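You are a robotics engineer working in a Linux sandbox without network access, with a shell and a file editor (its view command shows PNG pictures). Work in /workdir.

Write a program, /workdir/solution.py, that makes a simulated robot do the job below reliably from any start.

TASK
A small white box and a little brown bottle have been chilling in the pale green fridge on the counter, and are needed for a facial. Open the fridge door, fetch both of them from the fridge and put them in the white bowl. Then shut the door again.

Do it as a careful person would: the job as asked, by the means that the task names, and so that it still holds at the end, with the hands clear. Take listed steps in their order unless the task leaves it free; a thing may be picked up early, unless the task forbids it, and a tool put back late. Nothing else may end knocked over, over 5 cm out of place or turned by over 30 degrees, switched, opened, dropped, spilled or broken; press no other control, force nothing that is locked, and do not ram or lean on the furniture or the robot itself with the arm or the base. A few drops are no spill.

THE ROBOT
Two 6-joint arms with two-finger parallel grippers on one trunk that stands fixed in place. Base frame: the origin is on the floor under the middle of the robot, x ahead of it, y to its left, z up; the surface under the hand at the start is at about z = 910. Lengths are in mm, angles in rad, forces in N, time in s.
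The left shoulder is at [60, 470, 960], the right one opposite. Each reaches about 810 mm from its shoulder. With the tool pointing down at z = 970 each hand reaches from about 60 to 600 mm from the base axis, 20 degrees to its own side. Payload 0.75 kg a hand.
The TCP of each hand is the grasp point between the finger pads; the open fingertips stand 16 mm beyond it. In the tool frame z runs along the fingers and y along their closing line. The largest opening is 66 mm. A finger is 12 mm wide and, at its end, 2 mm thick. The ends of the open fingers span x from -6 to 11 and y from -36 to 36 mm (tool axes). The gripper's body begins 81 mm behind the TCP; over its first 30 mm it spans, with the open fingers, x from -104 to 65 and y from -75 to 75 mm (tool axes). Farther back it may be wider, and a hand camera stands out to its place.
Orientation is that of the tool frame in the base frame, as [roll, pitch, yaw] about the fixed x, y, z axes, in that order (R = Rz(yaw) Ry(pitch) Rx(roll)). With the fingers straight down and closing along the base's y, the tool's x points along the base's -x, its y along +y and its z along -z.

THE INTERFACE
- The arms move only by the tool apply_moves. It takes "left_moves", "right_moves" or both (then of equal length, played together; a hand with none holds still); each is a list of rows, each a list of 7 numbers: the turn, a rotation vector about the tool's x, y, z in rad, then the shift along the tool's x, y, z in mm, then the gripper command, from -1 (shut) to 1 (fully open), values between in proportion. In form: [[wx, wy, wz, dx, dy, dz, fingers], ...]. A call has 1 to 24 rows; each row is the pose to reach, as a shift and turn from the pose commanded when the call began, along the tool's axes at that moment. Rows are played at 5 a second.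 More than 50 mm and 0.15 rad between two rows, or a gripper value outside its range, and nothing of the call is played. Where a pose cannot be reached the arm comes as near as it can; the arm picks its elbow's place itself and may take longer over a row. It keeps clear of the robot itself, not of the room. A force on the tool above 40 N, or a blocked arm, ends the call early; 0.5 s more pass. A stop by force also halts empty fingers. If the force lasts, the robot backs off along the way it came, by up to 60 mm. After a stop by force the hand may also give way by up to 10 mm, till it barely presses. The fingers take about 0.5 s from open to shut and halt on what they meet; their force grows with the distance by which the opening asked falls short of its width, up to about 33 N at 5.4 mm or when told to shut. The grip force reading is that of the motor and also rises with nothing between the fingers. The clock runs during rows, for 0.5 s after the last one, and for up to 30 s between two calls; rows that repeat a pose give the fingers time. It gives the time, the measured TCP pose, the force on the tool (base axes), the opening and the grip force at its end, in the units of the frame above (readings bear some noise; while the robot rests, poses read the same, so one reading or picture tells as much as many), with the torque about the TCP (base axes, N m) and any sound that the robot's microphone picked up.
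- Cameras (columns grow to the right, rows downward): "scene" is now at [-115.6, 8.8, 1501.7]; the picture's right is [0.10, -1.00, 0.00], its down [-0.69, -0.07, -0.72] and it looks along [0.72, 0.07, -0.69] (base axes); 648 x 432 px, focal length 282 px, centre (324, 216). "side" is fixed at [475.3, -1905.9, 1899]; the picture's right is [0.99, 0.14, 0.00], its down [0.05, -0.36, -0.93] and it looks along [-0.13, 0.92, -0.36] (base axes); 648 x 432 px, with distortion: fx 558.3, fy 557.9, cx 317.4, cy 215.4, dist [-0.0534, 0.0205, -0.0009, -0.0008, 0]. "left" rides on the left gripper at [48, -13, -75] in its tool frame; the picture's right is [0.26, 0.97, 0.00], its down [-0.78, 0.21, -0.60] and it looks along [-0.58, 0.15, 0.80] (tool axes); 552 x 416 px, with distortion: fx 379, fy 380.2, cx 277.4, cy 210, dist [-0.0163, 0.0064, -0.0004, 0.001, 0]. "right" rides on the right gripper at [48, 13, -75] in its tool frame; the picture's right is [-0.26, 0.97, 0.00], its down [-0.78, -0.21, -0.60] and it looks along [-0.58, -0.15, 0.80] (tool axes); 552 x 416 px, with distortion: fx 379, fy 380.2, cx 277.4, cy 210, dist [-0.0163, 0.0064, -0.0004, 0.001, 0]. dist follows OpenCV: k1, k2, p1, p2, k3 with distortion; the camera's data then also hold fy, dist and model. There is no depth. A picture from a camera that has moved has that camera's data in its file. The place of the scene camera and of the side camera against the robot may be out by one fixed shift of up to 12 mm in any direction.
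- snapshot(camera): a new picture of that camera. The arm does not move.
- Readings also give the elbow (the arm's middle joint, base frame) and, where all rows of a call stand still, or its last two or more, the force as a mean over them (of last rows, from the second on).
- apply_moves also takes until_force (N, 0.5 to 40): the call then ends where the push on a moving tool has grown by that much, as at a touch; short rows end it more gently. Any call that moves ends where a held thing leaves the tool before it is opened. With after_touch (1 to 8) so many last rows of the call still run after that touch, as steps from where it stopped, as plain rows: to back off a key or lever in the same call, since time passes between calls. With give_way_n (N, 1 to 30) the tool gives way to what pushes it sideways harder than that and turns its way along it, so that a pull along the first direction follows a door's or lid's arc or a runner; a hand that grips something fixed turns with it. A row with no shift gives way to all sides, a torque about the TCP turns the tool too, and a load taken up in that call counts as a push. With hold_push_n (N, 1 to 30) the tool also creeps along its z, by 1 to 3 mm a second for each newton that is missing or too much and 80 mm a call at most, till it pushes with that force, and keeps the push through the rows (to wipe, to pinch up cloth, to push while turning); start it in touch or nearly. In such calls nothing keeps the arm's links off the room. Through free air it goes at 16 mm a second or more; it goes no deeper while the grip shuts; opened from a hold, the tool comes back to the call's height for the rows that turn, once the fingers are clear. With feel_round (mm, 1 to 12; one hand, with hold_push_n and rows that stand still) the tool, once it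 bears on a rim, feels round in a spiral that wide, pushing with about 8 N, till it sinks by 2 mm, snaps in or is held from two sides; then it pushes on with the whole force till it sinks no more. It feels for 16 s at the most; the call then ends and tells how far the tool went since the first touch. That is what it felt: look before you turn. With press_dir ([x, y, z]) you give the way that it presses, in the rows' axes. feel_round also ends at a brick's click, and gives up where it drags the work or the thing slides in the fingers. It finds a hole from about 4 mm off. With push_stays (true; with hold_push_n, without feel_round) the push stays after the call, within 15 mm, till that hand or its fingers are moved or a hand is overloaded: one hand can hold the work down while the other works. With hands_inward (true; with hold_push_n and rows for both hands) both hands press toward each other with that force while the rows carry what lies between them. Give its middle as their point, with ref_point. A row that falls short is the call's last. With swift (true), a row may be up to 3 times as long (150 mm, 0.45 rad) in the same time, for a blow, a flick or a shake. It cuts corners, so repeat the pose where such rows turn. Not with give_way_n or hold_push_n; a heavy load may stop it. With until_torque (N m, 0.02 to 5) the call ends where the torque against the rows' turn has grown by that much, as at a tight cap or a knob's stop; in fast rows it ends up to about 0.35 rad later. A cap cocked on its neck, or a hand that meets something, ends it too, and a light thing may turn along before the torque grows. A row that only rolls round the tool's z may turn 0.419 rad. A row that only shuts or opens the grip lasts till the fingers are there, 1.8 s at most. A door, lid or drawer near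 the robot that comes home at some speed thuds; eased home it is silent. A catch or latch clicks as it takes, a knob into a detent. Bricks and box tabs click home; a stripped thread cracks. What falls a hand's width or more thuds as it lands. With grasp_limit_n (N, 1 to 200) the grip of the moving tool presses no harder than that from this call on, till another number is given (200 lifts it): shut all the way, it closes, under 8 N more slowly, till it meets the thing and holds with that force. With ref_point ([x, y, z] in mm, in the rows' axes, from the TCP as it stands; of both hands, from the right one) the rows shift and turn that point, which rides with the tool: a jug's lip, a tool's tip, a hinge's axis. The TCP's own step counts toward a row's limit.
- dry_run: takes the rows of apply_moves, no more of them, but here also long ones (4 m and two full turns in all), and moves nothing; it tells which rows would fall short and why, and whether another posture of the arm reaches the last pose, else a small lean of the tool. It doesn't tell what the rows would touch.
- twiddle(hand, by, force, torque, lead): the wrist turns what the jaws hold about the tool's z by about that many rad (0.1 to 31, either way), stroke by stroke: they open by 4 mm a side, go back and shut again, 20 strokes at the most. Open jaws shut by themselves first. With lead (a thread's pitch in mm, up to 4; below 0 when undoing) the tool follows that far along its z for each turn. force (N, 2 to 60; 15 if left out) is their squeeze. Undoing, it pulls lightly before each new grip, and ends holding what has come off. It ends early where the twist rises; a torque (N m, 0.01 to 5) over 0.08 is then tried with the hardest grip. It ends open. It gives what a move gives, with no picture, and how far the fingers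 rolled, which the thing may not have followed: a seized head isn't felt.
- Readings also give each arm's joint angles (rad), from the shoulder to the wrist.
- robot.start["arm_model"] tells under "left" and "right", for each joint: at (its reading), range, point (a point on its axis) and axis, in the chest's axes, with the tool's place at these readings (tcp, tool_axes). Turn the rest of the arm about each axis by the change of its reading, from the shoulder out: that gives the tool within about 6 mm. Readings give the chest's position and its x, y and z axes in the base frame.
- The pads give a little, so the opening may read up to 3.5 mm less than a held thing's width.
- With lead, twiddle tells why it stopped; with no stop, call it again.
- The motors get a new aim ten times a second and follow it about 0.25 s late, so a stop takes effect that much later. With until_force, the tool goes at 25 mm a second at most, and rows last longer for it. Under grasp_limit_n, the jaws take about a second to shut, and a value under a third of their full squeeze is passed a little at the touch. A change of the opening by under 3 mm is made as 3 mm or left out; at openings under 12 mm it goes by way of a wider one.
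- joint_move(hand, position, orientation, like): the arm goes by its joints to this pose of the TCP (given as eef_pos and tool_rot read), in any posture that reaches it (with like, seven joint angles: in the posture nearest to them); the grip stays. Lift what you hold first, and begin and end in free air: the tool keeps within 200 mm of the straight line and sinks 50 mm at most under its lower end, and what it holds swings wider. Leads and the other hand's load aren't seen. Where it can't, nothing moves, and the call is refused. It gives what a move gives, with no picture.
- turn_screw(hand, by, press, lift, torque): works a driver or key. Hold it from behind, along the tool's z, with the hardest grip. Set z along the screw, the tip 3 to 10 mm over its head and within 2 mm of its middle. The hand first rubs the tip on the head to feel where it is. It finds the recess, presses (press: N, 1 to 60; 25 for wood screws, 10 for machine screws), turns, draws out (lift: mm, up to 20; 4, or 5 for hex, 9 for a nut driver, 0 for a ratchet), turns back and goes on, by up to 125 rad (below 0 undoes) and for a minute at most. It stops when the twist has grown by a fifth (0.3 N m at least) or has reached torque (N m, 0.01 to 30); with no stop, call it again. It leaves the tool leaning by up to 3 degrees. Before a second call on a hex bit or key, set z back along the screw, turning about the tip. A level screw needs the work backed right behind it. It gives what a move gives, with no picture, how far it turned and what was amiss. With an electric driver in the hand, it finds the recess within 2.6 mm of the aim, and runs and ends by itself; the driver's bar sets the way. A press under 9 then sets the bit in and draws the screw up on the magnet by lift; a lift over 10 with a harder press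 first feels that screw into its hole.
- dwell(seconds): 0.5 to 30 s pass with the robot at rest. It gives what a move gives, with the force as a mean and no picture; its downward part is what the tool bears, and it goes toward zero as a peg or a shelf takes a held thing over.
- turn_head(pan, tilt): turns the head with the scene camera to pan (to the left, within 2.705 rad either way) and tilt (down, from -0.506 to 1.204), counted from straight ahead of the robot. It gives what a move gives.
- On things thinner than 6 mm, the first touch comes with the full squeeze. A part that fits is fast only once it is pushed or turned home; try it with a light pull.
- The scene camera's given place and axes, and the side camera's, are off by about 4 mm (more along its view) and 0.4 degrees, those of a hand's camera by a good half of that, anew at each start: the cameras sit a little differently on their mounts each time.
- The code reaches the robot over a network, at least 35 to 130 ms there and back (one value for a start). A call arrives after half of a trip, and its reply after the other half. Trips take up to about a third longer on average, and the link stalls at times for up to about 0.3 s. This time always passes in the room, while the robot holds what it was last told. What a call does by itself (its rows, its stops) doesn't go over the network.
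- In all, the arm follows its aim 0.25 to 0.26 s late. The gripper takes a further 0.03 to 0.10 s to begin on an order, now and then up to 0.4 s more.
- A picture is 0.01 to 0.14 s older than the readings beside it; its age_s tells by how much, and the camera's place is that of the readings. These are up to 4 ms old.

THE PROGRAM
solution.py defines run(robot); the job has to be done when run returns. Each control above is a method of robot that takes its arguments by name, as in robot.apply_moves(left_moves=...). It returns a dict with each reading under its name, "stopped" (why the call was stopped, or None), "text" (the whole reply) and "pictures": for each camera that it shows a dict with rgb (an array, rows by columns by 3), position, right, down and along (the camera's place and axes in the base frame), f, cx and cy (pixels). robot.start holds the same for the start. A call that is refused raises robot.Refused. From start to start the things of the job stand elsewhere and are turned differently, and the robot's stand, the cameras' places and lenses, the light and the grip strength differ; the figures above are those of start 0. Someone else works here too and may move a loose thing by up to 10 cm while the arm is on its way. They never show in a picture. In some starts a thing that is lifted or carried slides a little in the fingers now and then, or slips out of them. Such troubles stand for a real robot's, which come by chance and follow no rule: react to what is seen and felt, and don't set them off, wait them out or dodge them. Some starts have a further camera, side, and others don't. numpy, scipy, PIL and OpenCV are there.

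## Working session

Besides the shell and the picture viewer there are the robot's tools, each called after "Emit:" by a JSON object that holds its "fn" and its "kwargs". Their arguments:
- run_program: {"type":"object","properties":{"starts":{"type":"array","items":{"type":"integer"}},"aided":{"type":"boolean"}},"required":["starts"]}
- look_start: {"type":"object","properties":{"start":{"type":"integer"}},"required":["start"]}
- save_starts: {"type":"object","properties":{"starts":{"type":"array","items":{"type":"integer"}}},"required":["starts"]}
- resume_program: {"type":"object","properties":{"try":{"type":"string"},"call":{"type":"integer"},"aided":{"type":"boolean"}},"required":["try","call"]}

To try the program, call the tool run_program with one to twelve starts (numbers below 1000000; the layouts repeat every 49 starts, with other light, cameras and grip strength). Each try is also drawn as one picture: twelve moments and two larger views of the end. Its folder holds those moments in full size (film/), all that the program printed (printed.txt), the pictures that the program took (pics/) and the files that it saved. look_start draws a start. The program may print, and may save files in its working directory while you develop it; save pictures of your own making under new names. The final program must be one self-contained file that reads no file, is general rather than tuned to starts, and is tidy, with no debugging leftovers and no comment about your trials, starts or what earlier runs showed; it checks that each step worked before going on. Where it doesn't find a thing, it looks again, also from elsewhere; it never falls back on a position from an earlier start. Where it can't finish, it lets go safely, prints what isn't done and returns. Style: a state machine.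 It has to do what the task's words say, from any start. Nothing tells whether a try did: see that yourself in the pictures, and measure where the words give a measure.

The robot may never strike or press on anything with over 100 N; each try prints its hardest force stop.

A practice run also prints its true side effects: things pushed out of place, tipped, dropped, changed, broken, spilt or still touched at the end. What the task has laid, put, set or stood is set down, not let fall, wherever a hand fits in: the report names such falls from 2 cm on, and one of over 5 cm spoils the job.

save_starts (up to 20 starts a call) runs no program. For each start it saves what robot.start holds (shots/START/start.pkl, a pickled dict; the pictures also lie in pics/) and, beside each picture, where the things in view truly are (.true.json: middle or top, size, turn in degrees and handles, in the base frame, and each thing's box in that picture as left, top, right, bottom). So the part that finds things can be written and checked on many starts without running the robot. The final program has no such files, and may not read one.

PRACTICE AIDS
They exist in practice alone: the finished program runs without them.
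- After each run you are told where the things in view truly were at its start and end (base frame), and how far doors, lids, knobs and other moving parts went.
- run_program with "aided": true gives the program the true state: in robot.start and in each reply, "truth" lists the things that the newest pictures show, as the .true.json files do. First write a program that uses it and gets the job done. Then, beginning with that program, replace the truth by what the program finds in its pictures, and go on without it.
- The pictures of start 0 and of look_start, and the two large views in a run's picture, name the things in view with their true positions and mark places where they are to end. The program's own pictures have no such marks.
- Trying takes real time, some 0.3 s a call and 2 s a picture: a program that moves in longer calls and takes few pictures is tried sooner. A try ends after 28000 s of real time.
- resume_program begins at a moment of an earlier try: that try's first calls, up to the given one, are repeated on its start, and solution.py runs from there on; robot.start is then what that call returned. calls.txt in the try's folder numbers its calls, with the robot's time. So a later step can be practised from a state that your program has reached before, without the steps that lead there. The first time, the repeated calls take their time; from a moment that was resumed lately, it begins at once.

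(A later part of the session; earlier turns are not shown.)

```bash
cd /workdir && cat src/d_job.py | head -520
```

```text
# ---------------------------------------------------------------- room for the hand

FRIDGE_BLOCKS = [((-140, 110, 0), (140, 135, 310)), ((-140, -135, 0), (140, -110, 310)),
                 ((-140, -135, 0), (140, 135, FRIDGE_FLOOR)), ((-140, -135, 285), (140, 135, 310)),
                 ((-130, -110, 186), (140, 110, 194)), ((110, -135, 0), (140, 135, 310))]
HAND_BODY = np.concatenate([grid((-20, 20), span(75, 15), (-81, -96, -111)), cuboid((40, -30, -88), (65, 30, -68)),
                            cuboid((-104, -22, -90), (-50, 22, -81)), cuboid((-111, -22, -116), (-75, 22, -96)),
                            lathe([(35, -130), (35, -165), (35, -200)], 8)])


def finger_points(opening):
    return np.array([(x * a, y * (opening / 2 + b), z) for x in (-1, 1) for y in (-1, 1)
                     for a, b, z in ((6, 2, 16), (14, 9, 0), (21, 16, -16), (28, 22, -32), (25, 28, -60))])


def gap_to_block(points, low, high):
    beyond = np.maximum(np.subtract(low, points), np.subtract(points, high))
    return (np.linalg.norm(np.maximum(beyond, 0), axis=1) + np.minimum(beyond.max(1), 0)).min()


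def gap_to_column(points, radius, low, high):
    beyond = np.c_[np.linalg.norm(points[:, :2], axis=1) - radius, np.maximum(low - points[:, 2], points[:, 2] - high)]
    return (np.linalg.norm(np.maximum(beyond, 0), axis=1) + np.minimum(beyond.max(1), 0)).min()


# ---------------------------------------------------------------- the two things to fetch

class Item:
    """A thing to fetch. It is taken near its top, by fingers that lean toward its foot."""

    def __init__(self):
        self.pose = self.taken_from = None
        self.inside, self.in_bowl = True, False
        self.false_leads = []

    @property
    def lying(self):
        return self.pose.lean > 45

    def grip_pose(self, pose, around, lean):
        rot = pose.rot @ tool(around, lean, 180)
        return pose.at(UP * self.grip_height) + rot[:, 2] * (-5 if self.lying else self.depth), rot

    def is_held(self, width):
        return self.widths[0] < width < self.widths[1]

    def untried(self, spots, lying):
        """Those of the spots where it hasn't been sought in vain."""
        for lead in self.false_leads:
            if (lead.lean > 45) == lying:
                spots = spots[np.linalg.norm(spots - lead.pos, axis=1) > 40]
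        return spots


class Bottle(Item):
    name, hull, colour, in_hand = 'bottle', FLASK, 'amber', BOTTLE
    radius, half_width, half_height = 15, 14.5, 46.5
    grip_height, depth, opening, squeeze, widths = 20.5, 3, 46, 15, (5, 32)

    def model(self, inside, lying):
        return BOTTLE

    def headings(self, step):
        return [0]

    def headings_in_hand(self, width, around):
        return [0]

    def misfit(self, around):
        return 0


class Box(Item):
    name, hull, colour, in_hand = 'box', CARTON, 'blue', [('white', LID), ('paper', CARTON), ('blue', LABEL)]
    radius, half_width, half_height = 22, 16.5, 52.5
    grip_height, depth, opening, squeeze, widths = 33.5, 6, WIDE, 8, (26, 51)

    def model(self, inside, lying):
        faces = [('white' if inside else 'pale', CARTON)]
        return faces + [('blue', LABEL)] if inside and not lying else faces

    def headings(self, step):
        return span(48, step)

    def headings_in_hand(self, width, around):
        return [0, 7] if width < 39 else span(16, 8) - around

    def misfit(self, around):
        return abs((around + 45) % 90 - 45)


# ---------------------------------------------------------------- the job

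DOOR_OPEN, HANDOVER = 95.0, 28.0
GRIP_ON_BAR = vec(0, 0, -8)
HEAD_POSES = ((0.12, 0.7), (-0.05, 0.62), (0.35, 0.8), (0.12, 0.5))
WAITING = vec(280, 300, 1200), tool(-5, 30, 180)
LYING = [spin(a) @ turn((0, 1, 0), 90) for a in range(0, 360, 15)]


class Job:
    """The states are the methods from `survey` on; each returns the name of the next one."""

    def __init__(self, robot):
        self.robot = robot
        self.left, self.right = Arm(robot, 'left'), Arm(robot, 'right')
        self.items = [Bottle(), Box()]
        self.item = self.plan = None
        self.fridge = self.bowl = self.before = None
        self.bowl_shift, self.askew = vec(0, 0, 0), LEVEL
        self.angle = 0.0
        self.on_handle = self.on_top = None
        self.door_is_shut = False
        self.tries = Counter()

    # -- looking with the head

    def overview(self):
        view = View(self.robot.snapshot(camera='scene')['pictures']['scene'])
        for link in self.left.links() + self.right.links():
            view.hide_black(link)
        return view

    def overviews(self):
        """The usual picture, then others with the head turned elsewhere."""
        yield self.overview()
        for pan, tilt in HEAD_POSES[1:]:
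            self.robot.turn_head(pan=pan, tilt=tilt)
            view = self.overview()
            self.robot.turn_head(pan=HEAD_POSES[0][0], tilt=HEAD_POSES[0][1])
            yield view

    def see_bowl(self, view, reach=130):
        guess = self.bowl or Pose(vec(420, 230, COUNTER))
        bowl, share, score = find_on_counter(view, BOWL, guess, reach, 0)
        log('   see_bowl', bowl.pos, 'q%.2f s%.2f' % (share, score))
        if share > 0.6 and score > 0.3:
            self.bowl = bowl
        return self.bowl is bowl

    def see_cabinet(self, view):
        view = view.copy()
        view.hide(door_pose(self.fridge, self.angle).at(DOOR[0][1]))
        model, enough = (CABINET, 0.33) if self.angle > 50 else (CABINET[:1], 0.55)
        fridge, share, score = find_on_counter(view, model, self.fridge, 50, 20)
        log('   see_cabinet', fridge.pos, round(fridge.yaw, 1), 'q%.2f s%.2f' % (share, score))
        if share > enough:
            self.fridge = fridge
        return self.fridge is fridge

    def see_door(self):
        """Measure the door's angle; the hands have to be away from it."""
        for view in self.overviews():
            door, share, score = find_on_counter(view, DOOR, door_pose(self.fridge, self.angle), 35, 30)
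            log('   see_door', door.pos, round(door.yaw, 1), 'q%.2f s%.2f' % (share, score))
            if share > 0.35:
                self.angle = door.yaw - self.fridge.yaw
                if not self.see_cabinet(view) or self.angle < 50:
                    self.fridge = Pose(door.pos - self.fridge.rot @ HINGE, self.fridge.rot)
                self.angle = door.yaw - self.fridge.yaw
                return
        raise Trouble("I can't see the door")

    def see_in_fridge(self, view, item):
        spots = item.untried(self.fridge.at(grid(np.arange(-132, 80, 4), span(96, 3), [FRIDGE_FLOOR + item.half_height])), False)
        model = item.model(True, False)
        pose, score = search(view, model, spots, [self.fridge.rot], gap=1.5, spacing=2.5)
        log('   see_in_fridge', item.name, pose.pos, 's%.2f' % score)
        item.pose, item.inside = fit(view, model, pose, (5, 5, 0.5), (0.1, 0.1, 0.1), (2, 1.5))[0] if score > 0.22 else None, True

    def see_anywhere(self, view, item, gap, shift=0):
        """Look for the item standing or lying, on the counter and on the fridge's floor."""
        view.hide(self.bowl.at(BOWL[0][1]) + shift, int(gap))
        for other in self.items:
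            if other is not item and other.pose:
                view.hide(other.pose.at(other.hull) + shift, int(gap))
        counter = grid(np.arange(220, 700, 4), np.arange(-320, self.bowl.pos[1] + 160, 4), [COUNTER])
        local = self.fridge.local(counter)
        counter = counter[(np.abs(local[:, :2]) > (150, 145)).any(1) & (local[:, 0] > COUNTER_EDGE - 20) & (local[:, 0] < 0)]
        floor = self.fridge.at(grid(np.arange(-136, 80, 4), span(96, 4), [FRIDGE_FLOOR]))
        best = 0.55
        for inside, surface in ((False, counter), (True, floor)):
            for lying, height, turns in ((True, item.half_width, LYING), (False, item.half_height, [spin(a) for a in item.headings(15)])):
                spots, model = item.untried(surface + UP * height, lying) + shift, item.model(inside, lying)
                spots = spots[view.shows(spots)]
                if len(spots):
                    pose, score = search(view, model, spots, turns, gap, 2 * gap)
                    seen, share = fit(view, model, pose, (6, 6, 4), (4, 4, 6), (1.5 * gap, gap, max(1.5, gap / 2)))
                    log('   see_anywhere', item.name, inside, lying, len(spots), pose.pos, pose.rot[:, 2], 's%.2f q%.2f' % (score, share))
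                    merit = min(share, 2 * score) + 0.1 * lying
                    if merit > best:
                        best, item.pose, item.inside = merit, pose.moved(-shift), inside
        return item.pose is not None

    # -- the door

    def bowl_in_way(self):
        """How far the bowl reaches into the door's sweep."""
        from_hinge = self.fridge.local(self.bowl.pos) - HINGE
        return DOOR_SWEEP + BOWL_RADIUS + 2 - np.hypot(*from_hinge[:2]) if from_hinge[0] < 20 else 0

    def handle(self, angle):
        door = door_pose(self.fridge, angle)
        return Pose(door.at(BAR), door.rot)

    def door_grip(self, arm, angle):
        """The hand's pose on the handle at this angle of the door."""
        pos = self.handle(angle).at(GRIP_ON_BAR) + arm.shift
        if arm is self.left:
            rot = tool(self.fridge.yaw - 8 + 0.7 * angle, 15)
        else:
            shut = self.handle(0).at(GRIP_ON_BAR)
            heading, pitch = next((pair for pair in ((20, 20), (25, 15), (30, 12), (35, 8))
                                   if arm.stretch(shut, tool(*pair)) < 575), (40, 5))
            rot = tool(heading + (85 - heading) * angle / DOOR_OPEN, pitch + (38 - pitch) * min(1, angle / 40))
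        return pos - rot[:, 2] * 1, rot

    def door_hand(self, angle):
        """The right hand works the door, but for a nearly shut one that is out of its reach."""
        pos, rot = self.door_grip(self.right, 0)
        far = self.right.stretch(pos - self.right.shift, rot) > 580
        return self.left if far and angle < HANDOVER - 8 else self.right

    def sight_handle(self, arm):
        """Learn where the handle is in this arm's readings: how far off from a distance, then how far aside from close by."""
        handle = self.handle(self.angle)
        rot = self.door_grip(arm, self.angle)[1]
        ahead, level_view = unit(flat(rot[:, 2])), tool(bearing(rot[:, 2]), 36)
        for back in (230, 200, 170, 140):
            spot = handle.pos + arm.shift - ahead * back + UP * 10
            log('   far look', back, 'leeway %.0f' % arm.leeway(spot, level_view))
            if arm.leeway(spot, level_view) < 0 and back > 140:
                continue
            arm.move(spot, level_view, step=45, opening=WIDE, rest=1)
            seen, share = find_handle(arm.look(), handle.moved(arm.shift), 32, 60)
            log('   handle far', seen.pos - handle.pos, 'q%.2f' % share)
            if share > 0.45:
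                arm.shift = flat(seen.pos - handle.pos)
                break
        else:
            raise Trouble("I can't see the handle")
        for back, reach in ((100, 36), (60, 12)):
            pos, rot = self.door_grip(arm, self.angle)
            arm.move(pos - rot[:, 2] * back, rot, rest=1)
            arm.settle()
            view, guess = arm.look(), handle.moved(arm.shift)
            seen, share = find_handle(view, guess, 0, reach)
            if share > 0.4:
                sight = unit(flat(seen.pos - view.pos))
                arm.shift = arm.shift + flat(seen.pos - guess.pos) - sight * (sight @ (seen.pos - guess.pos))
            log('   handle near', seen.pos - handle.pos, 'q%.2f' % share, 'shift', arm.shift)

    def take_handle(self, arm):
        """Grip the handle, and fit the hand's arc to where the fingers have come to rest."""
        fresh = self.on_handle is not arm
        if not fresh and arm.opening == 0:
            return self.check_handle(arm)
        if fresh:
            self.leave_handle()
            arm.park()
            self.sight_handle(arm)
            pos, rot = self.door_grip(arm, self.angle)
            arm.move(pos - rot[:, 2] * 25, step=20, opening=32, rest=1)
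            arm.settle()
            self.on_handle = arm
            arm.move(pos, step=12)
        arm.grip(0, grasp_limit_n=200)
        self.check_handle(arm)
        axes = self.handle(self.angle).rot
        miss = flat(arm.pos - self.door_grip(arm, self.angle)[0]) @ axes
        if not fresh:
            self.angle -= np.degrees(miss[0] / BAR[1])
        arm.shift, arm.lead = arm.shift + axes @ (miss * (fresh, 1, 0)), UP * arm.lead[2]
        log('   anchor', miss, 'shift', arm.shift, 'angle %.1f' % self.angle)

    def check_handle(self, arm):
        if not 5 < arm.width < 16:
            raise Trouble('the handle is not between the fingers')

    def leave_handle(self):
        arm, self.on_handle = self.on_handle, None
        if arm:
            arm.relax()
            arm.grip(36)
            clear = arm.goal - arm.goal_rot[:, 2] * 90 + UP * 20
            out = flat(clear - arm.shoulder)
            drawn_in = clear - unit(out) * max(0, np.linalg.norm(out) - 470) + UP * 50
            arm.try_follow([(pos, arm.goal_rot) for pos in (arm.goal - arm.goal_rot[:, 2] * 35, clear, drawn_in)], step=20)
            arm.park()

    def soft_way(self, arm):
        """The part of a pull away from the fridge's hold on the counter along which the arm is a soft spring."""
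        hold = (self.fridge.pos + self.on_top.pos) / 2 if self.on_top else self.fridge.pos
        way = unit(np.cross(UP, arm.wrist(arm.pos, arm.rot)))
        return way * (way @ unit(flat(self.handle(0).pos - hold)))

    def unlatch(self, arm):
        """Pull the door off its catch. False if the fridge would rather slide.

        The arm is stiff along its length and soft across it, so each of the two parts of the pull is raised in its own way.
        """
        start, out = arm.pos.copy(), -self.fridge.rot[:, 0]
        pos, rot = self.door_grip(arm, self.angle)
        inward = unit(flat(arm.shoulder - pos))
        across = np.cross(inward, UP)
        draw, swivel = 2.0, 0.0
        for k in range(20):
            arm.try_follow([arm.swivelled(pos + inward * draw, rot, swivel)])
            log('   advance %.1f R %.1f T %.1f draw %.1f swivel %.1f' % ((arm.pos - start) @ out, -arm.force @ inward, -arm.force @ across, draw, swivel))
            if (arm.pos - start) @ out > 10 + abs(swivel):
                break
            pull, wish = -arm.force @ inward, min(20 + 1.4 * k, np.sqrt(max(0, 35 ** 2 - (arm.force @ across) ** 2)))
            draw += -1.5 if arm.stopped else np.clip((wish - pull) / (11 if arm is self.right else 6), -1.5, 2.5)
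            if pull > wish - 9:
                swivel += 0.45 * self.soft_way(arm) @ across
        for self.angle, part in ((4, 0.5), (6, 0.2), (8, 0)):
            arm.try_follow([arm.swivelled(*self.door_grip(arm, self.angle), swivel * part)], step=8)
            log('   advance %.1f R %.1f T %.1f' % ((arm.pos - start) @ out, -arm.force @ inward, -arm.force @ across))
        self.check_handle(arm)
        view, before = self.overview(), self.fridge
        self.see_bowl(view)
        self.see_cabinet(view)
        slid, self.fridge = abs(before.local(self.fridge.pos)[1]), before
        log('   slid %.1f' % slid)
        return (arm.pos - start) @ out > 25 and slid < 9

    def hold_fridge(self, arm):
        """Lay the shut fingers on the edge of the fridge's top and bear down a little, so that it stays put."""
        spot = self.fridge.at((-85, 114 * arm.sign, 350)) + flat(arm.shift)
        rots = [tool(bearing(spot - arm.shoulder) - 10 * arm.sign, pitch) for pitch in (20, 15, 10, 5)]
        rot = next((rot for rot in rots if arm.stretch(spot, rot) < 585), rots[-1])
        arm.park()
        self.on_top = arm
        arm.follow([(spot - flat(rot[:, 2]) * 170 + UP * 25, rot), (spot + UP * 20, rot), (spot, rot)], step=40, opening=0)
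        arm.move(spot, rest=19, hold_push_n=12 + 4 * self.tries['catch'], press_dir=(-UP @ rot).tolist(), push_stays=True)
        if arm.pos[2] < COUNTER + 303:
            arm.shift = arm.shift - self.fridge.rot[:, 1] * 20 * arm.sign
            raise Trouble('the fingers missed the top of the fridge')

    def release_fridge(self):
        arm, self.on_top = self.on_top, None
        if arm:
            above = arm.goal + UP * 110
            arm.try_follow([(above, arm.goal_rot), (above - flat(arm.goal_rot[:, 2]) * 170, arm.goal_rot)])
            arm.joint_move(*arm.home)

    def swing(self, arm, angle):
        while abs(angle - self.angle) > 0.1:
            end = self.angle + np.clip(angle - self.angle, -32, 32)
            arm.follow([self.door_grip(arm, a) for a in np.linspace(self.angle, end, 9)[1:]], step=25)
            self.angle = end
            self.check_handle(arm)

    def press_home(self, arm):
        soft = self.soft_way(arm)
        for k in range(13):
            if arm.heard_click:
                break
            pos, rot = self.door_grip(arm, max(4.5 - 1.2 * k, -5))
            arm.try_follow([(pos - soft * 5 * max(0, k - 2), rot)])
        self.angle = 0.0

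    # -- the items

    def wanted(self):
        return [item for item in self.items if not item.in_bowl and self.tries[item.name] < 7]

    def room(self, pos, rot, item):
        """How far the left hand at this pose stays from everything but the item and what it rests on."""
        fingers = Pose(pos, rot).at(finger_points(item.opening))
        fingers[:, 2] += 14 * item.lying * (fingers[:, 2] < item.pose.pos[2] + 5)
        points = np.r_[fingers, Pose(pos, rot).at(HAND_BODY)]
        local = self.fridge.local(points)
        gaps = [gap_to_block(local, *block) for block in FRIDGE_BLOCKS]
        gaps += [gap_to_block(door_pose(self.fridge, self.angle).local(points), (0, 0, 0), (26, 267, 310)),
                 gap_to_column(self.bowl.local(points), BOWL_RADIUS, 0, BOWL_HEIGHT), points[:, 2].min() - COUNTER]
        gaps += [gap_to_column(other.pose.local(points), other.radius, -other.half_height, other.half_height)
                 for other in self.items if other is not item and other.pose]
        return min(gaps)

    def plan_grip(self, item):
        """The best way to take the item: its merit, the item's pose, and the fingers' way round it and lean."""
        def merit(pose, around, lean):
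            pos, rot = item.grip_pose(pose, around, lean)
            margin = min(self.left.leeway(pos + self.left.shift, rot), 16)
            if margin < -10 or rot[2, 2] > 0:
                return -100
            margin = min(margin, *(self.room(pos - rot[:, 2] * back, rot, item) + back / 10 for back in (0, 60)))
            over_counter = BOWL_FLOOR + item.half_height + item.grip_height + (HAND_BODY @ tool(0, lean, 180)[2]).min()
            askew = item.misfit(around) * (1 if item.lying else 0.05) + 30 * abs(rot[2, 1])
            return margin + 0.4 * (min(over_counter, 22) - 22) - askew - 0.03 * abs(lean - 20)

        poses = [item.pose]
        if item.lying and item.hull is CARTON:
            poses.append(Pose(item.pose.pos, spin(180) @ item.pose.rot))
        leans = np.r_[np.arange(7.5, 35, 2.5), np.arange(35, 76, 5)]
        ways = [(pose, around, lean) for pose in poses for around in range(-180, 180, 5) for lean in leans]
        return max(((merit(*way), *way) for way in ways), key=lambda plan: plan[0])

    def over_bowl(self, lean):
        """The hand's axes over the bowl, and the level way in which its fingers point."""
        heading = bearing(self.bowl.pos - self.left.shoulder) + 25
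        return tool(heading, lean, 180), spin(heading)[:, 0]

    def spot_bowl(self, view):
        """Learn from the left hand's picture where the bowl is in that hand's readings, and how the hand is askew."""
        arm, rim = self.left, self.bowl.moved(UP * BOWL_HEIGHT)
        seen, share = find_near(view, RIM, rim.moved(self.bowl_shift), 45)
        if share > 0.6:
            self.bowl_shift, self.askew = arm.pos + (seen.pos - arm.pos) @ seen.rot - rim.pos, seen.rot
        log('   spot_bowl', self.bowl_shift, Rotation.from_matrix(seen.rot).as_rotvec() * 57.3, 'q%.2f' % share)
        return seen if share > 0.6 else None

    def sight_bowl(self):
        """Look into the bowl with the empty hand. Gives the picture and the rim's pose in it."""
        arm = self.left
        rot, ahead = self.over_bowl(25)
        for back, up in ((45, 160), (70, 200), (20, 240)):
            arm.move(self.bowl.pos + self.bowl_shift - ahead * back + UP * up, rot, step=40, opening=WIDE, rest=1)
            self.see_bowl(self.overview())
            view = arm.look()
            rim = self.spot_bowl(view)
            if rim:
                return view, rim
        raise Trouble("the hand's camera doesn't show the bowl")

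    def bowl_holds(self, item):
        view, rim = self.sight_bowl()
        inner = view.silhouette(rim.at(RIM[0][1] * (0.94, 0.94, 1))) > view.hidden
        log('   marks', item.name, (inner & (view.maps[item.colour] > 0.6)).sum())
        return (inner & (view.maps[item.colour] > 0.6)).sum() > 120

    def carry(self, poses, step):
        """Like following the poses, but on after a slide in the fingers."""
        arm = self.left
        for pose in poses:
            for _ in range(3):
                arrived = arm.try_follow([pose], step=step)
                if not self.item.is_held(arm.width):
                    raise Trouble(f'the {self.item.name} slipped out of the fingers')
                if arrived:
                    break
            else:
                raise Trouble(f'the left arm was stopped: {arm.stopped}')

    def see_held(self, view):
        """The held item's pose in the hand's axes, with its origin at its foot; it may have slid or swung in the fingers."""
        arm, item, (around, lean) = self.left, self.item, self.plan
        hand, upright = Pose(arm.pos, arm.rot), arm.rot @ tool(0, lean, 180).T
        model = [(name, part - UP * item.grip_height) for name, part in item.in_hand]
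        turns = [turn(arm.rot[:, 1], a) @ upright @ spin(b)
                 for a in sorted(span(42, 7), key=abs) for b in item.headings_in_hand(arm.width, around)]
        seen, share = best_fit(view, model, hand.at(grid(span(27, 3), span(3, 3), span(27, 3))), turns, 9, 4, (4, 4, 4))
        log('   held', arm.rot.T @ (seen.pos - arm.pos), Rotation.from_matrix(upright.T @ seen.rot).as_euler('zyx', degrees=True), 'q%.2f' % share)
        if share < 0.38:
            seen = Pose(arm.pos - arm.rot[:, 2] * item.depth, upright)
        view.hide(seen.at(item.hull - UP * item.grip_height), 12)
        return Pose(hand.local(seen.at(-UP * (item.grip_height + item.half_height))), arm.rot.T @ seen.rot)

    def withdraw(self):
        """Back the left hand out the way it came, and up."""
        arm = self.left
        if arm.pos[2] < WAITING[0][2] - 40:
            back = arm.goal - arm.goal_rot[:, 2] * 90
            if np.hypot(*arm.wrist(back, arm.goal_rot)[:2]) < 170:
                back = arm.goal
            arm.try_follow([(back + UP * 15, arm.goal_rot), (flat(back) + UP * max(back[2] + 15, COUNTER + 230), arm.goal_rot)])
        if np.linalg.norm(arm.pos - WAITING[0]) > 150:
            arm.try_follow([((arm.goal + WAITING[0] * 2) / 3, arm.goal_rot)], step=45)
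        arm.travel(*WAITING)

    # -- states

    def survey(self):
        self.left.park()
        self.right.park()
        self.robot.turn_head(pan=HEAD_POSES[0][0], tilt=HEAD_POSES[0][1])
        for view in self.overviews():
            rough, _, _ = find_on_counter(view, SHUT_FRIDGE, Pose(vec(670, -50, COUNTER)), 260, 0)
            fridge, share, score = find_on_counter(view, SHUT_FRIDGE, rough, 28, 20)
            log('   fridge', fridge.pos, round(fridge.yaw, 1), 'q%.2f s%.2f' % (share, score))
            if share > 0.35 and self.see_bowl(view, 300):
                self.fridge = fridge
                self.left.travel(*WAITING)
                self.sight_bowl()
                self.left.shift = self.bowl_shift
                self.withdraw()
                return 'clear_way'
        raise Trouble("I can't see the fridge and the bowl")

    def clear_way(self):
        """Draw the bowl aside with a finger, no farther than the door needs."""
        arm = self.left
        for _ in range(3):
            lack = self.bowl_in_way()
            log('   lack %.1f' % lack)
            if lack <= 0:
                break
            away = unit(flat(self.bowl.pos - self.fridge.at(HINGE)))
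            rot = tool(bearing(away) - 90, 85)
            arm.park()
            for distance in (230, 290):
                arm.move(arm.vantage(self.bowl.pos + UP * BOWL_HEIGHT, rot, distance), rot, step=45, opening=WIDE, rest=1)
                if self.spot_bowl(arm.look()):
                    break
            else:
                raise Trouble("the hand's camera doesn't show the bowl")
            middle = self.bowl.pos + self.bowl_shift + UP * BOWL_HEIGHT
            arm.move(middle + away * 42 + UP * 60, opening=0, rest=1)
            arm.move(middle + away * 42, step=20, rest=1)
            arm.settle()
            arm.move(middle + away * (64 + lack), step=6, rest=1)
            arm.follow([(arm.goal - away * 15, rot), (arm.goal - away * 15 + UP * 120, rot)], step=25)
            arm.park()
            if not any(self.see_bowl(view) for view in self.overviews()):
                raise Trouble("I can't see the bowl")
        return 'open_door' if self.wanted() else 'shut_door'

    def open_door(self):
```

```bash
cd /workdir && sed -n 519,760p src/d_job.py; cat src/z_dev.py; cat mk.sh ed.py
```

```text
    def open_door(self):
        arm = self.door_hand(self.angle)
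        if self.angle < 3:
            self.take_handle(arm)
            if arm is self.right or self.tries['catch']:
                self.hold_fridge(self.left if arm is self.right else self.right)
            if not self.unlatch(arm):
                self.tries['catch'] += 1
                self.swing(arm, 0)
                raise Trouble('the door sticks')
            if self.bowl_in_way() > 0:
                raise Trouble("the bowl is in the door's way")
        if arm is self.left:
            self.release_fridge()
            self.take_handle(arm)
            self.swing(arm, HANDOVER)
            self.leave_handle()
            self.see_door()
        if self.angle < DOOR_OPEN - 12:
            self.take_handle(self.right)
            self.swing(self.right, DOOR_OPEN)
            self.right.grip(26)
        self.release_fridge()
        return 'find_item'

    def find_item(self):
        self.left.grip(max(self.left.opening, self.item.opening) if self.item else WIDE)
        self.withdraw()
        view = next((view for view in self.overviews() if self.see_bowl(view) and self.see_cabinet(view)), None)
        if not view:
            raise Trouble("I can't see the bowl and the open fridge")
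        self.before = self.before or view
        wanted = self.wanted()
        if not wanted:
            return 'clear_way'
        for item in wanted:
            self.see_in_fridge(view, item)
        item = self.item = wanted[0]
        self.tries[item.name] += 1
        return 'pick' if item.pose else 'search'

    def search(self):
        """Look for an item that isn't standing in the fridge: in the bowl, from the head, then from close by."""
        arm, item = self.left, self.item
        if item.taken_from and self.bowl_holds(item):
            item.in_bowl = True
            return 'find_item'
        self.withdraw()
        view = self.overview()
        view.hide_unchanged(self.before)
        if self.see_anywhere(view, item, 1.5):
            return 'pick'
        front = self.fridge.at((-260, 20, 0))
        for target, pitch in ((self.fridge.at((-130, 0, FRIDGE_FLOOR)), 15), (front, 35), ((front + self.bowl.pos) / 2, 35), (self.bowl.pos, 35)):
            rot = tool(bearing(target - arm.shoulder) + 25, pitch, 180)
            arm.move(arm.vantage(target + self.bowl_shift, rot, 340), rot, step=45, opening=WIDE, rest=1)
            if self.see_anywhere(arm.look(), item, 5, self.bowl_shift):
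                return 'pick'
        item.false_leads.clear()
        raise Trouble(f"I can't find the {item.name}")

    def pick(self):
        arm, item = self.left, self.item
        merit, item.pose, around, lean = self.plan_grip(item)
        self.plan = around, lean
        pos, rot = item.grip_pose(item.pose, around, lean)
        log('   plan', item.name, 'merit %.1f' % merit, around, lean, 'room %.0f' % self.room(pos, rot, item), 'stretch %.0f' % arm.stretch(pos + arm.shift, rot))
        item.false_leads.append(item.pose)
        if merit < -10:
            raise Trouble(f'the hand has no room to take the {item.name}')
        if np.abs(arm.joints(pos + arm.shift, rot) - arm.angles)[6] > 1.2:
            self.withdraw()
            arm.travel(WAITING[0] + vec(60, -60, -40), rot)
        guess, headings = item.pose.moved(arm.shift), (0, -12, 12) if item.lying else (0,)
        pos, rot = item.grip_pose(guess, around, lean)
        arm.follow([(pos - rot[:, 2] * 130 + UP * 30, rot), (pos - rot[:, 2] * 100, rot)], step=45, opening=WIDE, rest=1)
        model = item.model(item.inside, item.lying)
        for reach, back, opening in ((45, 55, WIDE), (15, 25, item.opening), (10, 0, item.opening)):
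            arm.settle()
            seen, share = find_near(arm.look(), model, guess, reach, headings, 10 if item.lying or item.hull is CARTON else 0.1)
            log('   item', seen.pos - item.pose.pos, Rotation.from_matrix(seen.rot @ item.pose.rot.T).as_rotvec() * 57.3, 'q%.2f' % share)
            if share < (0.42 if item.inside or item.hull is FLASK else 0.65):
                raise Trouble(f"the {item.name} isn't where it seemed to be")
            guess, headings = seen, (0,)
            if item.lying:
                rot = spin(bearing(seen.rot[:, 2]) - bearing(item.pose.rot[:, 2])) @ item.grip_pose(item.pose, around, lean)[1]
            pos = item.grip_pose(seen, around, lean)[0]
            arm.move(pos - rot[:, 2] * back, rot, step=20, opening=opening, rest=1)
        item.false_leads.clear()
        if not item.lying:
            arm.settle()
            arm.shift = guess.pos - item.pose.pos
        arm.grip(0, grasp_limit_n=item.squeeze)
        if not item.is_held(arm.width):
            raise Trouble(f'the fingers missed the {item.name}')
        item.taken_from = pos, rot
        return 'lift'

    def lift(self):
        pos, rot = self.item.taken_from
        self.carry([(pos + UP * up - flat(rot[:, 2]) * back, rot) for up, back in ((30, 3), (42, 25), (70, 100))], 15)
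        if self.item.lying:
            self.withdraw()
        return 'place'

    def place(self):
        """Stand the first item in the bowl's far half and the second in its near half."""
        arm, item = self.left, self.item
        first = not any(other.in_bowl for other in self.items)
        clearance = UP * (80 if first else 115)
        rot, ahead = self.over_bowl(self.plan[1])
        back = np.clip(self.fridge.local(self.bowl.pos)[0] - COUNTER_EDGE - 25, 40, 110)
        hover = self.bowl.pos + self.bowl_shift - ahead * back + UP * (item.half_height + item.grip_height) + clearance
        self.carry([(flat(arm.goal) + UP * hover[2], arm.goal_rot), (hover, rot)], 35)
        for _ in range(5):
            if not any(self.see_bowl(view) for view in self.overviews()):
                raise Trouble("I can't see the bowl")
            view = arm.look(False)
            held = self.see_held(view)
            view.hide_fingers(arm.pos, arm.rot, arm.width)
            if item.hull is FLASK:
                self.spot_bowl(view)
            rot, ahead = self.over_bowl(np.clip(np.degrees(np.arctan2(-held.rot[2, 2], held.rot[0, 2])), 13, 60))
            spot = self.bowl.pos + ahead * (38 - item.radius) * (1 if first else -1) + UP * BOWL_FLOOR
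            target = spot + self.bowl_shift - rot @ held.pos @ self.askew
            if np.linalg.norm(flat(target - arm.goal)) < 20:
                break
            self.carry([(target - ahead * 8 + clearance, rot)], 25)
        else:
            raise Trouble("the bowl doesn't stay put")
        self.carry([(target - ahead * 3 + UP * 22, rot)], 15)
        arm.settle()
        self.carry([(target - UP * 3, rot)], 6)
        arm.grip(arm.width + 16)
        arm.move(arm.goal - rot[:, 2] * 35 + UP * 25, step=15)
        item.pose, item.inside = Pose(spot + UP * item.half_height), False
        item.in_bowl = self.bowl_holds(item)
        if not item.in_bowl:
            raise Trouble(f"I don't see the {item.name} in the bowl")
        return 'find_item'

    def put_back(self):
        """Set the item down where it was taken."""
        pos, rot = self.item.taken_from
        self.withdraw()
        self.left.travel(WAITING[0] + vec(60, -60, -40), rot)
        self.carry([(pos + UP * up - flat(rot[:, 2]) * back, rot) for up, back in ((70, 100), (25, 20), (12, 0), (-3, 0))], 20)
        return 'find_item'

    def shut_door(self):
        self.left.park()
        if self.door_hand(self.angle) is self.right:
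            self.take_handle(self.right)
            self.right.heard_click = False
            if self.door_hand(0) is self.left:
                self.swing(self.right, HANDOVER)
                self.leave_handle()
                self.see_door()
        arm = self.door_hand(0)
        self.take_handle(arm)
        arm.heard_click = False
        self.swing(arm, min(self.angle, 6))
        self.press_home(arm)
        self.leave_handle()
        self.see_door()
        log('   shut? click', arm.heard_click, 'angle %.1f' % self.angle)
        self.door_is_shut = self.angle < (5 if arm.heard_click else 1.5)
        if not self.door_is_shut:
            raise Trouble('the door is still ajar')
        return 'finish'

    def regain_door(self):
        self.release_fridge()
        self.leave_handle()
        self.left.park()
        self.right.park()
        self.see_door()
        return 'clear_way'

    def give_up(self):
        self.release_fridge()
        self.leave_handle()
        if not (self.item and self.left.opening == 0 and self.item.is_held(self.left.width)):
            self.left.park()
        self.right.park()
        return 'finish'

    def finish(self):
        undone = [f'the {item.name} is not in the bowl' for item in self.items if not item.in_bowl]
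        if not self.door_is_shut:
            undone.append('the door may not be shut')
        print('Not done: ' + '; '.join(undone) if undone else 'Both are in the bowl and the door is shut.')
        return None

    def after_trouble(self, state):
        """The state to go on with after this one has failed."""
        self.tries[state] += 1
        again = self.tries[state] < 4
        if state in ('lift', 'place') and self.left.opening == 0 and self.item.is_held(self.left.width):
            return state if again else 'put_back'
        if state in ('search', 'pick', 'lift', 'place', 'put_back'):
            return 'find_item'
        if state == 'survey':
            return 'survey' if self.tries[state] < 2 else 'give_up'
        if state == 'give_up':
            return 'finish'
        if again:
            return 'regain_door'
        return 'shut_door' if state in ('open_door', 'find_item') and not self.tries['shut_door'] else 'give_up'


def run(robot):
    job = Job(robot)
    state = 'survey'
    while state:
        log('== ' + state)
        try:
            state = getattr(job, state)()
        except (Trouble, robot.Refused) as trouble:
            print(f'{state}: {trouble}')
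            log('!! %s: %s' % (state, trouble))
            state = job.after_trouble(state)

# ---------------------------------------------------------------- DEV ONLY
import pickle, sys
np.set_printoptions(precision=1, suppress=True, linewidth=220)
TR = {}
NAMES = {'skincare fridge door': 'door', 'skincare fridge': 'fridge', 'eye gel box': 'box', 'lavender oil bottle': 'bottle', 'manicure soak bowl': 'bowl'}
def log(*a):
    with open('log.txt', 'a') as f: print(*a, file=f)
def caller():
    f = sys._getframe(2); out = []
    while f is not None and f.f_code.co_name not in ('run', '_run'):
        if f.f_code.co_name not in ('follow', 'try_follow', 'move', 'call', '<lambda>', '<listcomp>', '<genexpr>'): out.append(f.f_code.co_name)
        f = f.f_back
    return '.'.join(out[::-1][-3:])
class Spy:
    def __init__(s, robot):
        s.robot = robot; s.start = robot.start; s.Refused = robot.Refused; s.n = 0; s.last = robot.start; s.job = None
    def __getattr__(s, name):
        def call(**k):
            r = getattr(s.robot, name)(**k); s.n += 1; tag = caller()
            for x in r.get('truth', []) or []:
                if x['name'] in NAMES: TR[NAMES[x['name']]] = x
            if name == 'snapshot':
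                d = dict(r); d['arms'] = {h: (np.array(s.last[h + '_eef_pos']), Rotation.from_euler('xyz', s.last[h + '_tool_rot']).as_matrix(), s.last[h + '_grip_width'], s.last[h + '_joint angles']) for h in ('left', 'right')}
                d['TR'] = dict(TR); d['n'] = s.n
                with open('log.pkl', 'ab') as f: pickle.dump((tag, k['camera'], d), f)
                log(s.n, tag, 'SNAP', k['camera'], *['%s %s %s %s|' % (n, [int(c) for c in x['centre']], x.get('yaw', x.get('now')), x.get('tilt', '') or '') for n, x in TR.items()])
            else:
                s.last = r
                hs = [k['hand']] if 'hand' in k else [h for h in ('left', 'right') if h + '_moves' in k]
                extra = [l[:160] for l in r['text'].split('\n') if not l.startswith(('left', 'right', 'chest', 'head', 'time_s', 'truth', 'stops so', 'stopped in'))]
                for h in hs:
                    a = getattr(s.job, h); p = np.array(r[h + '_eef_pos'])
                    log(s.n, tag, h[0], 't%.0f' % r['time_s'], 'at', p, 'err', p - a.goal, 'lead', a.lead, 'F', np.array(r[h + '_contact_force']), 'w', r[h + '_grip_width'], 'gf', r[h + '_finger_force'], 'q', np.round(r[h + '_joint angles'], 2).tolist(), ('STOP ' + r['stopped'][:110]) if r['stopped'] else '', *extra)
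            return r
        return call
_Job = Job
class Job(_Job):
    def __init__(s, robot):
        robot.job = s
        _Job.__init__(s, robot)
_run = run
def run(robot):
    _run(Spy(robot))
cat src/a_head.py src/b_vision.py src/c_arm.py src/d_job.py src/z_dev.py > solution.py

def sub(path,a,b,cnt=1):
    s=open(path).read(); assert s.count(a)>=1,(path,a); assert cnt!=1 or s.count(a)==1,(path,a,s.count(a)); open(path,'w').write(s.replace(a,b))
def between(path,a,b,new):
    s=open(path).read(); i=s.index(a); j=s.index(b,i) if b else len(s); open(path,'w').write(s[:i]+new+s[j:])
A='src/a_head.py';B='src/b_vision.py';C='src/c_arm.py';D='src/d_job.py'
```

```bash
cd /workdir && cat src/b_vision.py; cat x3.py; cat rep.py sh.py
```

```text
class Pose:
    def __init__(self, pos, rot=LEVEL):
        self.pos, self.rot = np.array(pos, float), rot

    def at(self, points):
        return self.pos + np.asarray(points, float) @ self.rot.T

    def local(self, points):
        return (np.asarray(points, float) - self.pos) @ self.rot

    def moved(self, by):
        return Pose(self.pos + by, self.rot)

    @property
    def yaw(self):
        return bearing(self.rot[:, 0])

    @property
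    def lean(self):
        return np.degrees(np.arccos(np.clip(self.rot[2, 2], -1, 1)))


# ---------------------------------------------------------------- what the things look like
# A model is a list of convex parts, each with the colour map in which it stands out. The fridge
# and the bowl have their origin at their foot, the door at its hinge, the rest in their middle.

HINGE = vec(-170, -132, 0)
BAR = vec(-28, 242, 155)
DOOR_SWEEP = 268.5
FRIDGE_FLOOR, COUNTER_EDGE = 48.0, -370.0
SHUT_FRIDGE = [('mint', rounded((-170, -135, 15), (140, 135, 310), 10))]
CABINET = [('mint', rounded((-144, -135, 15), (136, 135, 310), 10)),
           ('shade', cuboid((-143, -110, 62), (-142, 110, 294)))]
DOOR = [('mint', rounded((0, -3, 15), (26, 267, 310), 10))]
HANDLE = [('steel', lathe([(2, -55), (4, -53), (4.9, -50), (4.9, 50), (4, 53), (2, 55)], 16)),
          ('mint', DOOR[0][1] - BAR)]

BOWL_RADIUS, BOWL_HEIGHT, BOWL_FLOOR = 70.0, 56.0, 7.0
BOWL = [('pale', lathe([(70, 56), (70, 54), (63, 30), (52, 12), (42, 1)], 36))]
RIM = [('pale', BOWL[0][1] - UP * BOWL_HEIGHT)]

ARCH = [(-16, 12.5 * np.cos(a), 18 + 12.5 * np.sin(a)) for a in np.linspace(0, np.pi, 13)]
LABEL = np.array(ARCH + [(-16, -12.5, -16), (-16, 12.5, -16)])
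CARTON = cuboid((-16, -17.5, -52.5), (16, 17.5, 52.5))
LID = cuboid((-16, -17.5, 52), (16, 17.5, 52.5))
FLASK = lathe([(14.5, -46.5), (14.5, 2.5), (8.4, 27.5), (4, 46.5)])
BOTTLE = [('amber', lathe([(14.5, -1.5), (14.5, 2.5), (13.3, 7.5), (10.8, 11.2), (8, 13)])),
          ('gold', lathe([(8.4, 13), (8.4, 27.5)])),
          ('black', lathe([(5.2, 28), (5.2, 43.5), (3, 46.5)]))]


def door_pose(fridge, angle):
    return Pose(fridge.at(HINGE), fridge.rot @ spin(angle))


# ---------------------------------------------------------------- vision

class View:
    """A picture with its camera, and colour maps that hardly depend on brightness and colour cast."""

    def __init__(self, picture):
        self.pos = np.array(picture['position'], float)
        u, _, vt = np.linalg.svd(np.array([picture['right'], picture['down'], picture['along']], float))
        self.axes = u @ vt
        self.focal = vec(picture['f'], picture.get('fy') or picture['f'])
        self.centre = vec(picture['cx'], picture['cy'])
        self.dist = np.zeros(5) if picture.get('dist') is None else np.array(picture['dist'], float)
        rgb = np.asarray(picture['rgb'], np.float32)
        self.hidden = np.zeros(rgb.shape[:2], np.uint8)
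        self.colour = np.log(cv2.GaussianBlur(rgb, (0, 0), 0.6) + 12)
        r, g, b = np.moveaxis(self.colour, -1, 0)
        light = (r + g + b) / 3
        bright = light >= np.percentile(light, 60)
        light, cool, red = (m - np.median(m[bright]) for m in (light, b - r, r - g))
        green = -red - 0.25 * cool
        self.maps = {'mint': np.clip(green, -0.06, 0.1) * 10 + np.clip(cool, -0.3, 0.15) * 2,
                     'shade': np.clip(-light, -0.1, 0.8) * 2.5,
                     'steel': -np.clip(green, -0.1, 0.1) * 7 - np.clip(cool, -0.5, 0.15) * 1.5 + np.clip(-light - 0.15, 0, 0.6),
                     'pale': np.clip(cool, -0.4, 0.3) * 4,
                     'paper': np.clip(light, -1.5, 0.1) * 1.2 + np.clip(cool, -0.4, 0.3) * 3,
                     'blue': np.clip(cool, 0, 0.6) * 2.2,
                     'amber': np.clip(red, 0, 0.6) * 1.6 + np.clip(-light, 0, 1.2) * 0.4,
                     'gold': np.clip(-cool - 1.6 * red, 0, 0.6) * 2,
                     'black': np.clip(-light - np.clip(-cool, 0, 2), 0, 1.6) * 1.2,
                     'white': light * 2.5 + np.clip(red, -0.1, 0.06) * 8}

    def project(self, points):
        q = (np.asarray(points, float) - self.pos) @ self.axes.T
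        n = q[..., :2] / np.maximum(q[..., 2:], 5)
        r2 = np.minimum((n ** 2).sum(-1, keepdims=True), 2)
        return n * (1 + r2 * (self.dist[0] + r2 * self.dist[1])) * self.focal + self.centre - 0.5

    def ray(self, pixel):
        n = (np.asarray(pixel, float) + 0.5 - self.centre) / self.focal
        n = n / (1 + (n @ n) * (self.dist[0] + (n @ n) * self.dist[1]))
        return unit(np.append(n, 1) @ self.axes)

    def silhouette(self, points, margin=0):
        mask = np.zeros_like(self.hidden)
        hull = cv2.convexHull(np.clip(self.project(points), -5000, 5000).astype(np.int32))
        cv2.fillConvexPoly(mask, hull, 1)
        return cv2.polylines(mask, [hull], True, 1, 2 * margin + 1)

    def hide(self, points, margin=3):
        self.hidden |= self.silhouette(points, margin)

    def hide_fingers(self, pos, rot, width):
        edges_of_finger = ((8, 0, 17), (8, 3, 17), (25, 0, -30), (20, 22, -34), (27, 0, -52), (24, 28, -52))
        for side in (-1, 1):
            self.hide(Pose(pos, rot).at([(a * x, side * (width / 2 + 1 + y), z) for x, y, z in edges_of_finger for a in (-1, 1)]))

    def hide_black(self, points):
        """Hide what is large and black within the outline of these points."""
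        dark = (self.maps['black'] > 0.6) * self.silhouette(points)
        self.hidden |= cv2.dilate(cv2.morphologyEx(dark, cv2.MORPH_OPEN, np.ones((5, 5), np.uint8)), np.ones((9, 9), np.uint8))

    def hide_unchanged(self, earlier):
        change = cv2.GaussianBlur(self.colour - earlier.colour, (0, 0), 1.0)
        change = np.abs(change - np.median(change, axis=(0, 1))).max(2) > 0.14
        self.hidden |= 1 - cv2.dilate(change.astype(np.uint8), np.ones((9, 9), np.uint8))

    def copy(self):
        twin = copy.copy(self)
        twin.hidden = self.hidden.copy()
        return twin

    def shows(self, points):
        columns, rows = np.rint(self.project(points)).astype(int).T
        height, width = self.hidden.shape
        return np.pad(self.hidden, 1, constant_values=1)[np.clip(rows, -1, height) + 1, np.clip(columns, -1, width) + 1] == 0


def sample(image, pixels, outside=0):
    uv = np.asarray(pixels, np.float32)
    return cv2.remap(image, uv[..., 0], uv[..., 1], cv2.INTER_LINEAR, borderMode=cv2.BORDER_CONSTANT, borderValue=outside)


def outline(view, part, pose, spacing=3.0):
    """Points of a convex part along its outline in the picture, with the outline's outward normals."""
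    uv = view.project(pose.at(part)).astype(np.float32)
    i = cv2.convexHull(uv, returnPoints=False)[:, 0]
    j = np.roll(i, -1)
    edge = uv[j] - uv[i]
    length = np.linalg.norm(edge, axis=1) + 1e-9
    ends = np.r_[0, np.cumsum(length)]
    n = int(np.clip(ends[-1] / spacing, 12, 1000 / spacing))
    along = (np.arange(n) + 0.5) * ends[-1] / n
    k = np.searchsorted(ends, along) - 1
    f = ((along - ends[k]) / length[k])[:, None]
    return part[i[k]] * (1 - f) + part[j[k]] * f, np.c_[edge[k, 1], -edge[k, 0]] / length[k, None]


def search(view, model, spots, turns=(LEVEL,), gap=2.5, spacing=8.0):
    """The pose among these whose outlines have the most contrast, and that contrast."""
    best, score = None, -np.inf
    maps = {name: np.where(view.hidden > 0, np.nan, cv2.GaussianBlur(view.maps[name], (0, 0), gap / 2)).astype(np.float32)
            for name, _ in model}
    tiles = (spots - spots.min(0)) // 130 @ (1, 100, 10000)
    for some in (spots[tiles == tile] for tile in np.unique(tiles)):
        for rot in turns:
            total = 0
            for name, part in model:
                points, normals = outline(view, part, Pose(some.mean(0), rot), spacing)
                uv = view.project(some[:, None] + points @ rot.T)
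                step = sample(maps[name], uv - gap * normals, np.nan) - sample(maps[name], uv + gap * normals, np.nan)
                seen = np.isfinite(step)
                total = total + np.where(seen, np.clip(step, -0.4, 0.7), 0).sum(1) / (0.6 * seen.sum(1) + 0.4 * len(points)) / len(model)
            if total.max() > score:
                best, score = Pose(some[total.argmax()], rot), total.max()
    return best, score


def edges(view, model, pose, reach):
    """For points on the model's outlines: normal, nearest edge in the picture, its strength, and whether it is in view."""
    found = []
    offsets = np.arange(-reach - 1.5, reach + 1.6, 0.5)
    for name, part in model:
        points, normals = outline(view, part, pose)
        uv = view.project(pose.at(points))
        lines = uv[:, None] + offsets[:, None] * normals[:, None]
        covered = sample(view.hidden, lines, 1)
        slope = -5 * gaussian_filter1d(sample(view.maps[name], lines), 1.6, axis=1, order=1, mode='nearest')
        slope[cv2.dilate(covered, np.ones((1, 7), np.uint8)) > 0] = 0
        k = np.clip((slope * np.exp(-0.5 * (offsets / reach) ** 2)).argmax(1), 1, len(offsets) - 2)
        a, b, c = (slope[np.arange(len(k)), k + d] for d in (-1, 0, 1))
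        peak = offsets[k] + 0.5 * np.clip(0.5 * (a - c) / np.minimum(a - 2 * b + c, -1e-6), -1, 1)
        seen = covered[:, len(offsets) // 2] == 0
        found.append((points, normals, uv + peak[:, None] * normals, np.clip(b / 0.35, 0, 1) * seen, seen))
    return [np.concatenate(column) for column in zip(*found)]


def fit(view, model, guess, slack, twist, reaches=(9, 6, 4, 3, 2.5)):
    """Pull the model's outlines onto the picture's edges. Gives the pose and the share of the outline that agrees.

    slack (mm) and twist (degrees) tell how far the pose may plausibly be from the guess, along and about x, y and z.
    """
    spread = np.r_[slack, np.radians(twist)]
    change = np.zeros(6)

    def changed(x):
        return Pose(guess.pos + x[:3], Rotation.from_rotvec(x[3:]).as_matrix() @ guess.rot)

    def misses(x):
        return ((view.project(changed(x).at(points)) - targets) * normals).sum(1)

    for reach in reaches:
        points, normals, targets, strength, seen = edges(view, model, changed(change), reach)
        for _ in range(3):
            miss = misses(change)
            slopes = np.stack([(misses(change + step) - miss) / step.sum() for step in np.diag([0.1] * 3 + [1e-3] * 3)], 1)
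            weight = strength / (1 + (miss / max(0.8, reach / 3)) ** 2) / max(1.5, reach / 3) ** 2
            change = change - np.linalg.solve(slopes.T @ (weight[:, None] * slopes) + np.diag(spread ** -2),
                                              slopes.T @ (weight * miss) + change / spread ** 2)
    agrees = (strength > 0.4) & (abs(misses(change)) < 1.5)
    return changed(change), agrees.sum() / max(seen.sum(), 0.5 * len(seen))


def find_on_counter(view, model, guess, reach, twist):
    """Find a large thing that stands on the counter, within reach and twist of where it is expected."""
    for step, turn_step in ((7, 5), (3, 2)):
        spots = guess.pos + grid(span(reach, step), span(reach, step), [0])
        guess, score = search(view, model, spots, [spin(a) @ guess.rot for a in span(twist, turn_step)], spacing=6)
        reach, twist = min(reach, 12), min(twist, 4)
    pose, share = fit(view, model, guess, (12, 12, 0.7), (0.2, 0.2, 3 if twist else 0.1), (5, 4, 3, 2.5))
    return Pose(flat(pose.pos) + UP * COUNTER, spin(pose.yaw)), share, score


def find_handle(view, guess, depth, reach):
    ahead = unit(flat(guess.pos - view.pos))
    spots = guess.pos + grid(span(depth, 8), span(reach, 2), span(35, 5)) @ np.array([ahead, np.cross(UP, ahead), UP])
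    rough, _ = search(view, HANDLE, spots, [turn(ahead, a) @ guess.rot for a in span(9, 3)], gap=4)
    return fit(view, HANDLE, rough, (10, 10, 10), (3, 3, 3))


def best_fit(view, model, spots, turns, gap, slack, twist):
    """Search and fit with each of the turns in order, till one agrees well."""
    best, share = None, -1
    for rot in turns:
        rough, _ = search(view, model, spots, [rot], gap, 2 * gap)
        pose, agreement = fit(view, model, rough, (slack,) * 3, twist, (1.6 * gap, 1.2 * gap, gap, 4, 3, 2.5))
        if agreement > share:
            best, share = pose, agreement
        if share > 0.85:
            break
    return best, share


def find_near(view, model, guess, reach, headings=(0,), twist=0.1):
    """Find a small thing in a hand camera's picture, within reach of where it is expected. The hand may be askew."""
    sight = guess.pos - view.pos
    ahead = unit(sight)
    step = np.linalg.norm(sight) / 75
    offsets = grid(span(reach * 2 / 3, 10), span(reach, step), span(reach, step))
    across = unit(np.cross(view.axes[1], ahead))
    spots = guess.pos + offsets @ np.array([ahead, across, np.cross(ahead, across)])
    tilts = [LEVEL] + [turn(spin(a)[:, 0], 7) for a in range(0, 360, 60)]
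    return best_fit(view, model, spots, [tilt @ spin(a) @ guess.rot for tilt in tilts for a in headings], 5, 10, (5, 5, twist))

class Job(Job):
    def open_door(self):
        arm = self.right if MODE == 'right' else self.left
        self.take_handle(arm)
        if MODE == 'right': self.hold_fridge(self.left)
        if MODE == 'tug':
            pos, rot = self.door_grip(arm, 0)
            way = unit(flat(self.handle(0).pos - self.fridge.pos))
            arm.try_follow([(pos + way * 24, rot)], step=48)
            self.overview()
            arm.try_follow([self.door_grip(arm, 8)], step=8)
            self.overview()
        else:
            log('unlatched', self.unlatch(arm))
        return None
import sys,glob,re
for d in sorted(glob.glob('runs/'+sys.argv[1]+'_start*'),key=lambda x:int(x.split('start')[1])):
    L=open(d+'/log.txt').read()
    g=lambda p:re.findall(p,L)
    j=lambda x:','.join(x)
    last=lambda n:(g(n+r' \[(-?\d+), (-?\d+), (\d+)\] \S+ (\d*)') or [('0','0','0','')])[-1]
    b=last('bowl');off=lambda n:'%s(%d,%d,%s,t%s)'%(n,int(last(n)[0])-int(b[0]),int(last(n)[1])-int(b[1]),last(n)[2],last(n)[3])
    print(d[14:],'far',j(g(r'handle far.*q(\S+)')),'k',len(g('advance'))-3,'slid',j(g(r'slid (\S+)')),
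      'plan',j(g(r'plan \w+ merit (\S+)')),'itemq',min(g(r'item \[.*q(\S+)') or ['-']),'iw',j(g(r'pick.grip l .* w (\S+)')),'held',j(g(r'held .*q(\S+)')),'marks',j(g(r'marks \w+ (\d+)')),'shut',j(g(r'shut\? click (.*)')),
      off('bottle'),off('box'),'t',g(r' t(\d+) at')[-1],'trouble',g(r'!! (.*)'),'stops',len(g('STOP')))
import sys,re
run=sys.argv[1];lo=int(sys.argv[2]) if len(sys.argv)>2 else 0;hi=int(sys.argv[3]) if len(sys.argv)>3 else 9999;full=len(sys.argv)>4
n=0;last={}
for l in open('runs/'+run+'/log.txt'):
    l=l.rstrip();m=re.match(r'(\d+) ',l)
    if m: n=int(m.group(1))
    if 'SNAP' in l:
        a,b=re.match(r'(.*SNAP \w+) ?(.*)',l).groups();out=[]
        for x in b.split('|'):
            x=x.strip()
            if x and last.get(x.split()[0])!=x: out.append(x);last[x.split()[0]]=x
        l=a+' '+' | '.join(out)
    elif m and not full:
        if 'settle' in l and 'STOP' not in l: continue
        l=re.sub(r' lead \[[^\]]*\]','',l);l=re.sub(r' q \[[^\]]*\]','',l);l=re.sub(r' gf [\d.]+','',l)
    l=re.sub(r'^(\d+) \S*?(\w+) ',r'\1 \2 ',l)
    if lo<=n<=hi: print(re.sub(r' +',' ',l).replace('[ ','[')[:260])
```

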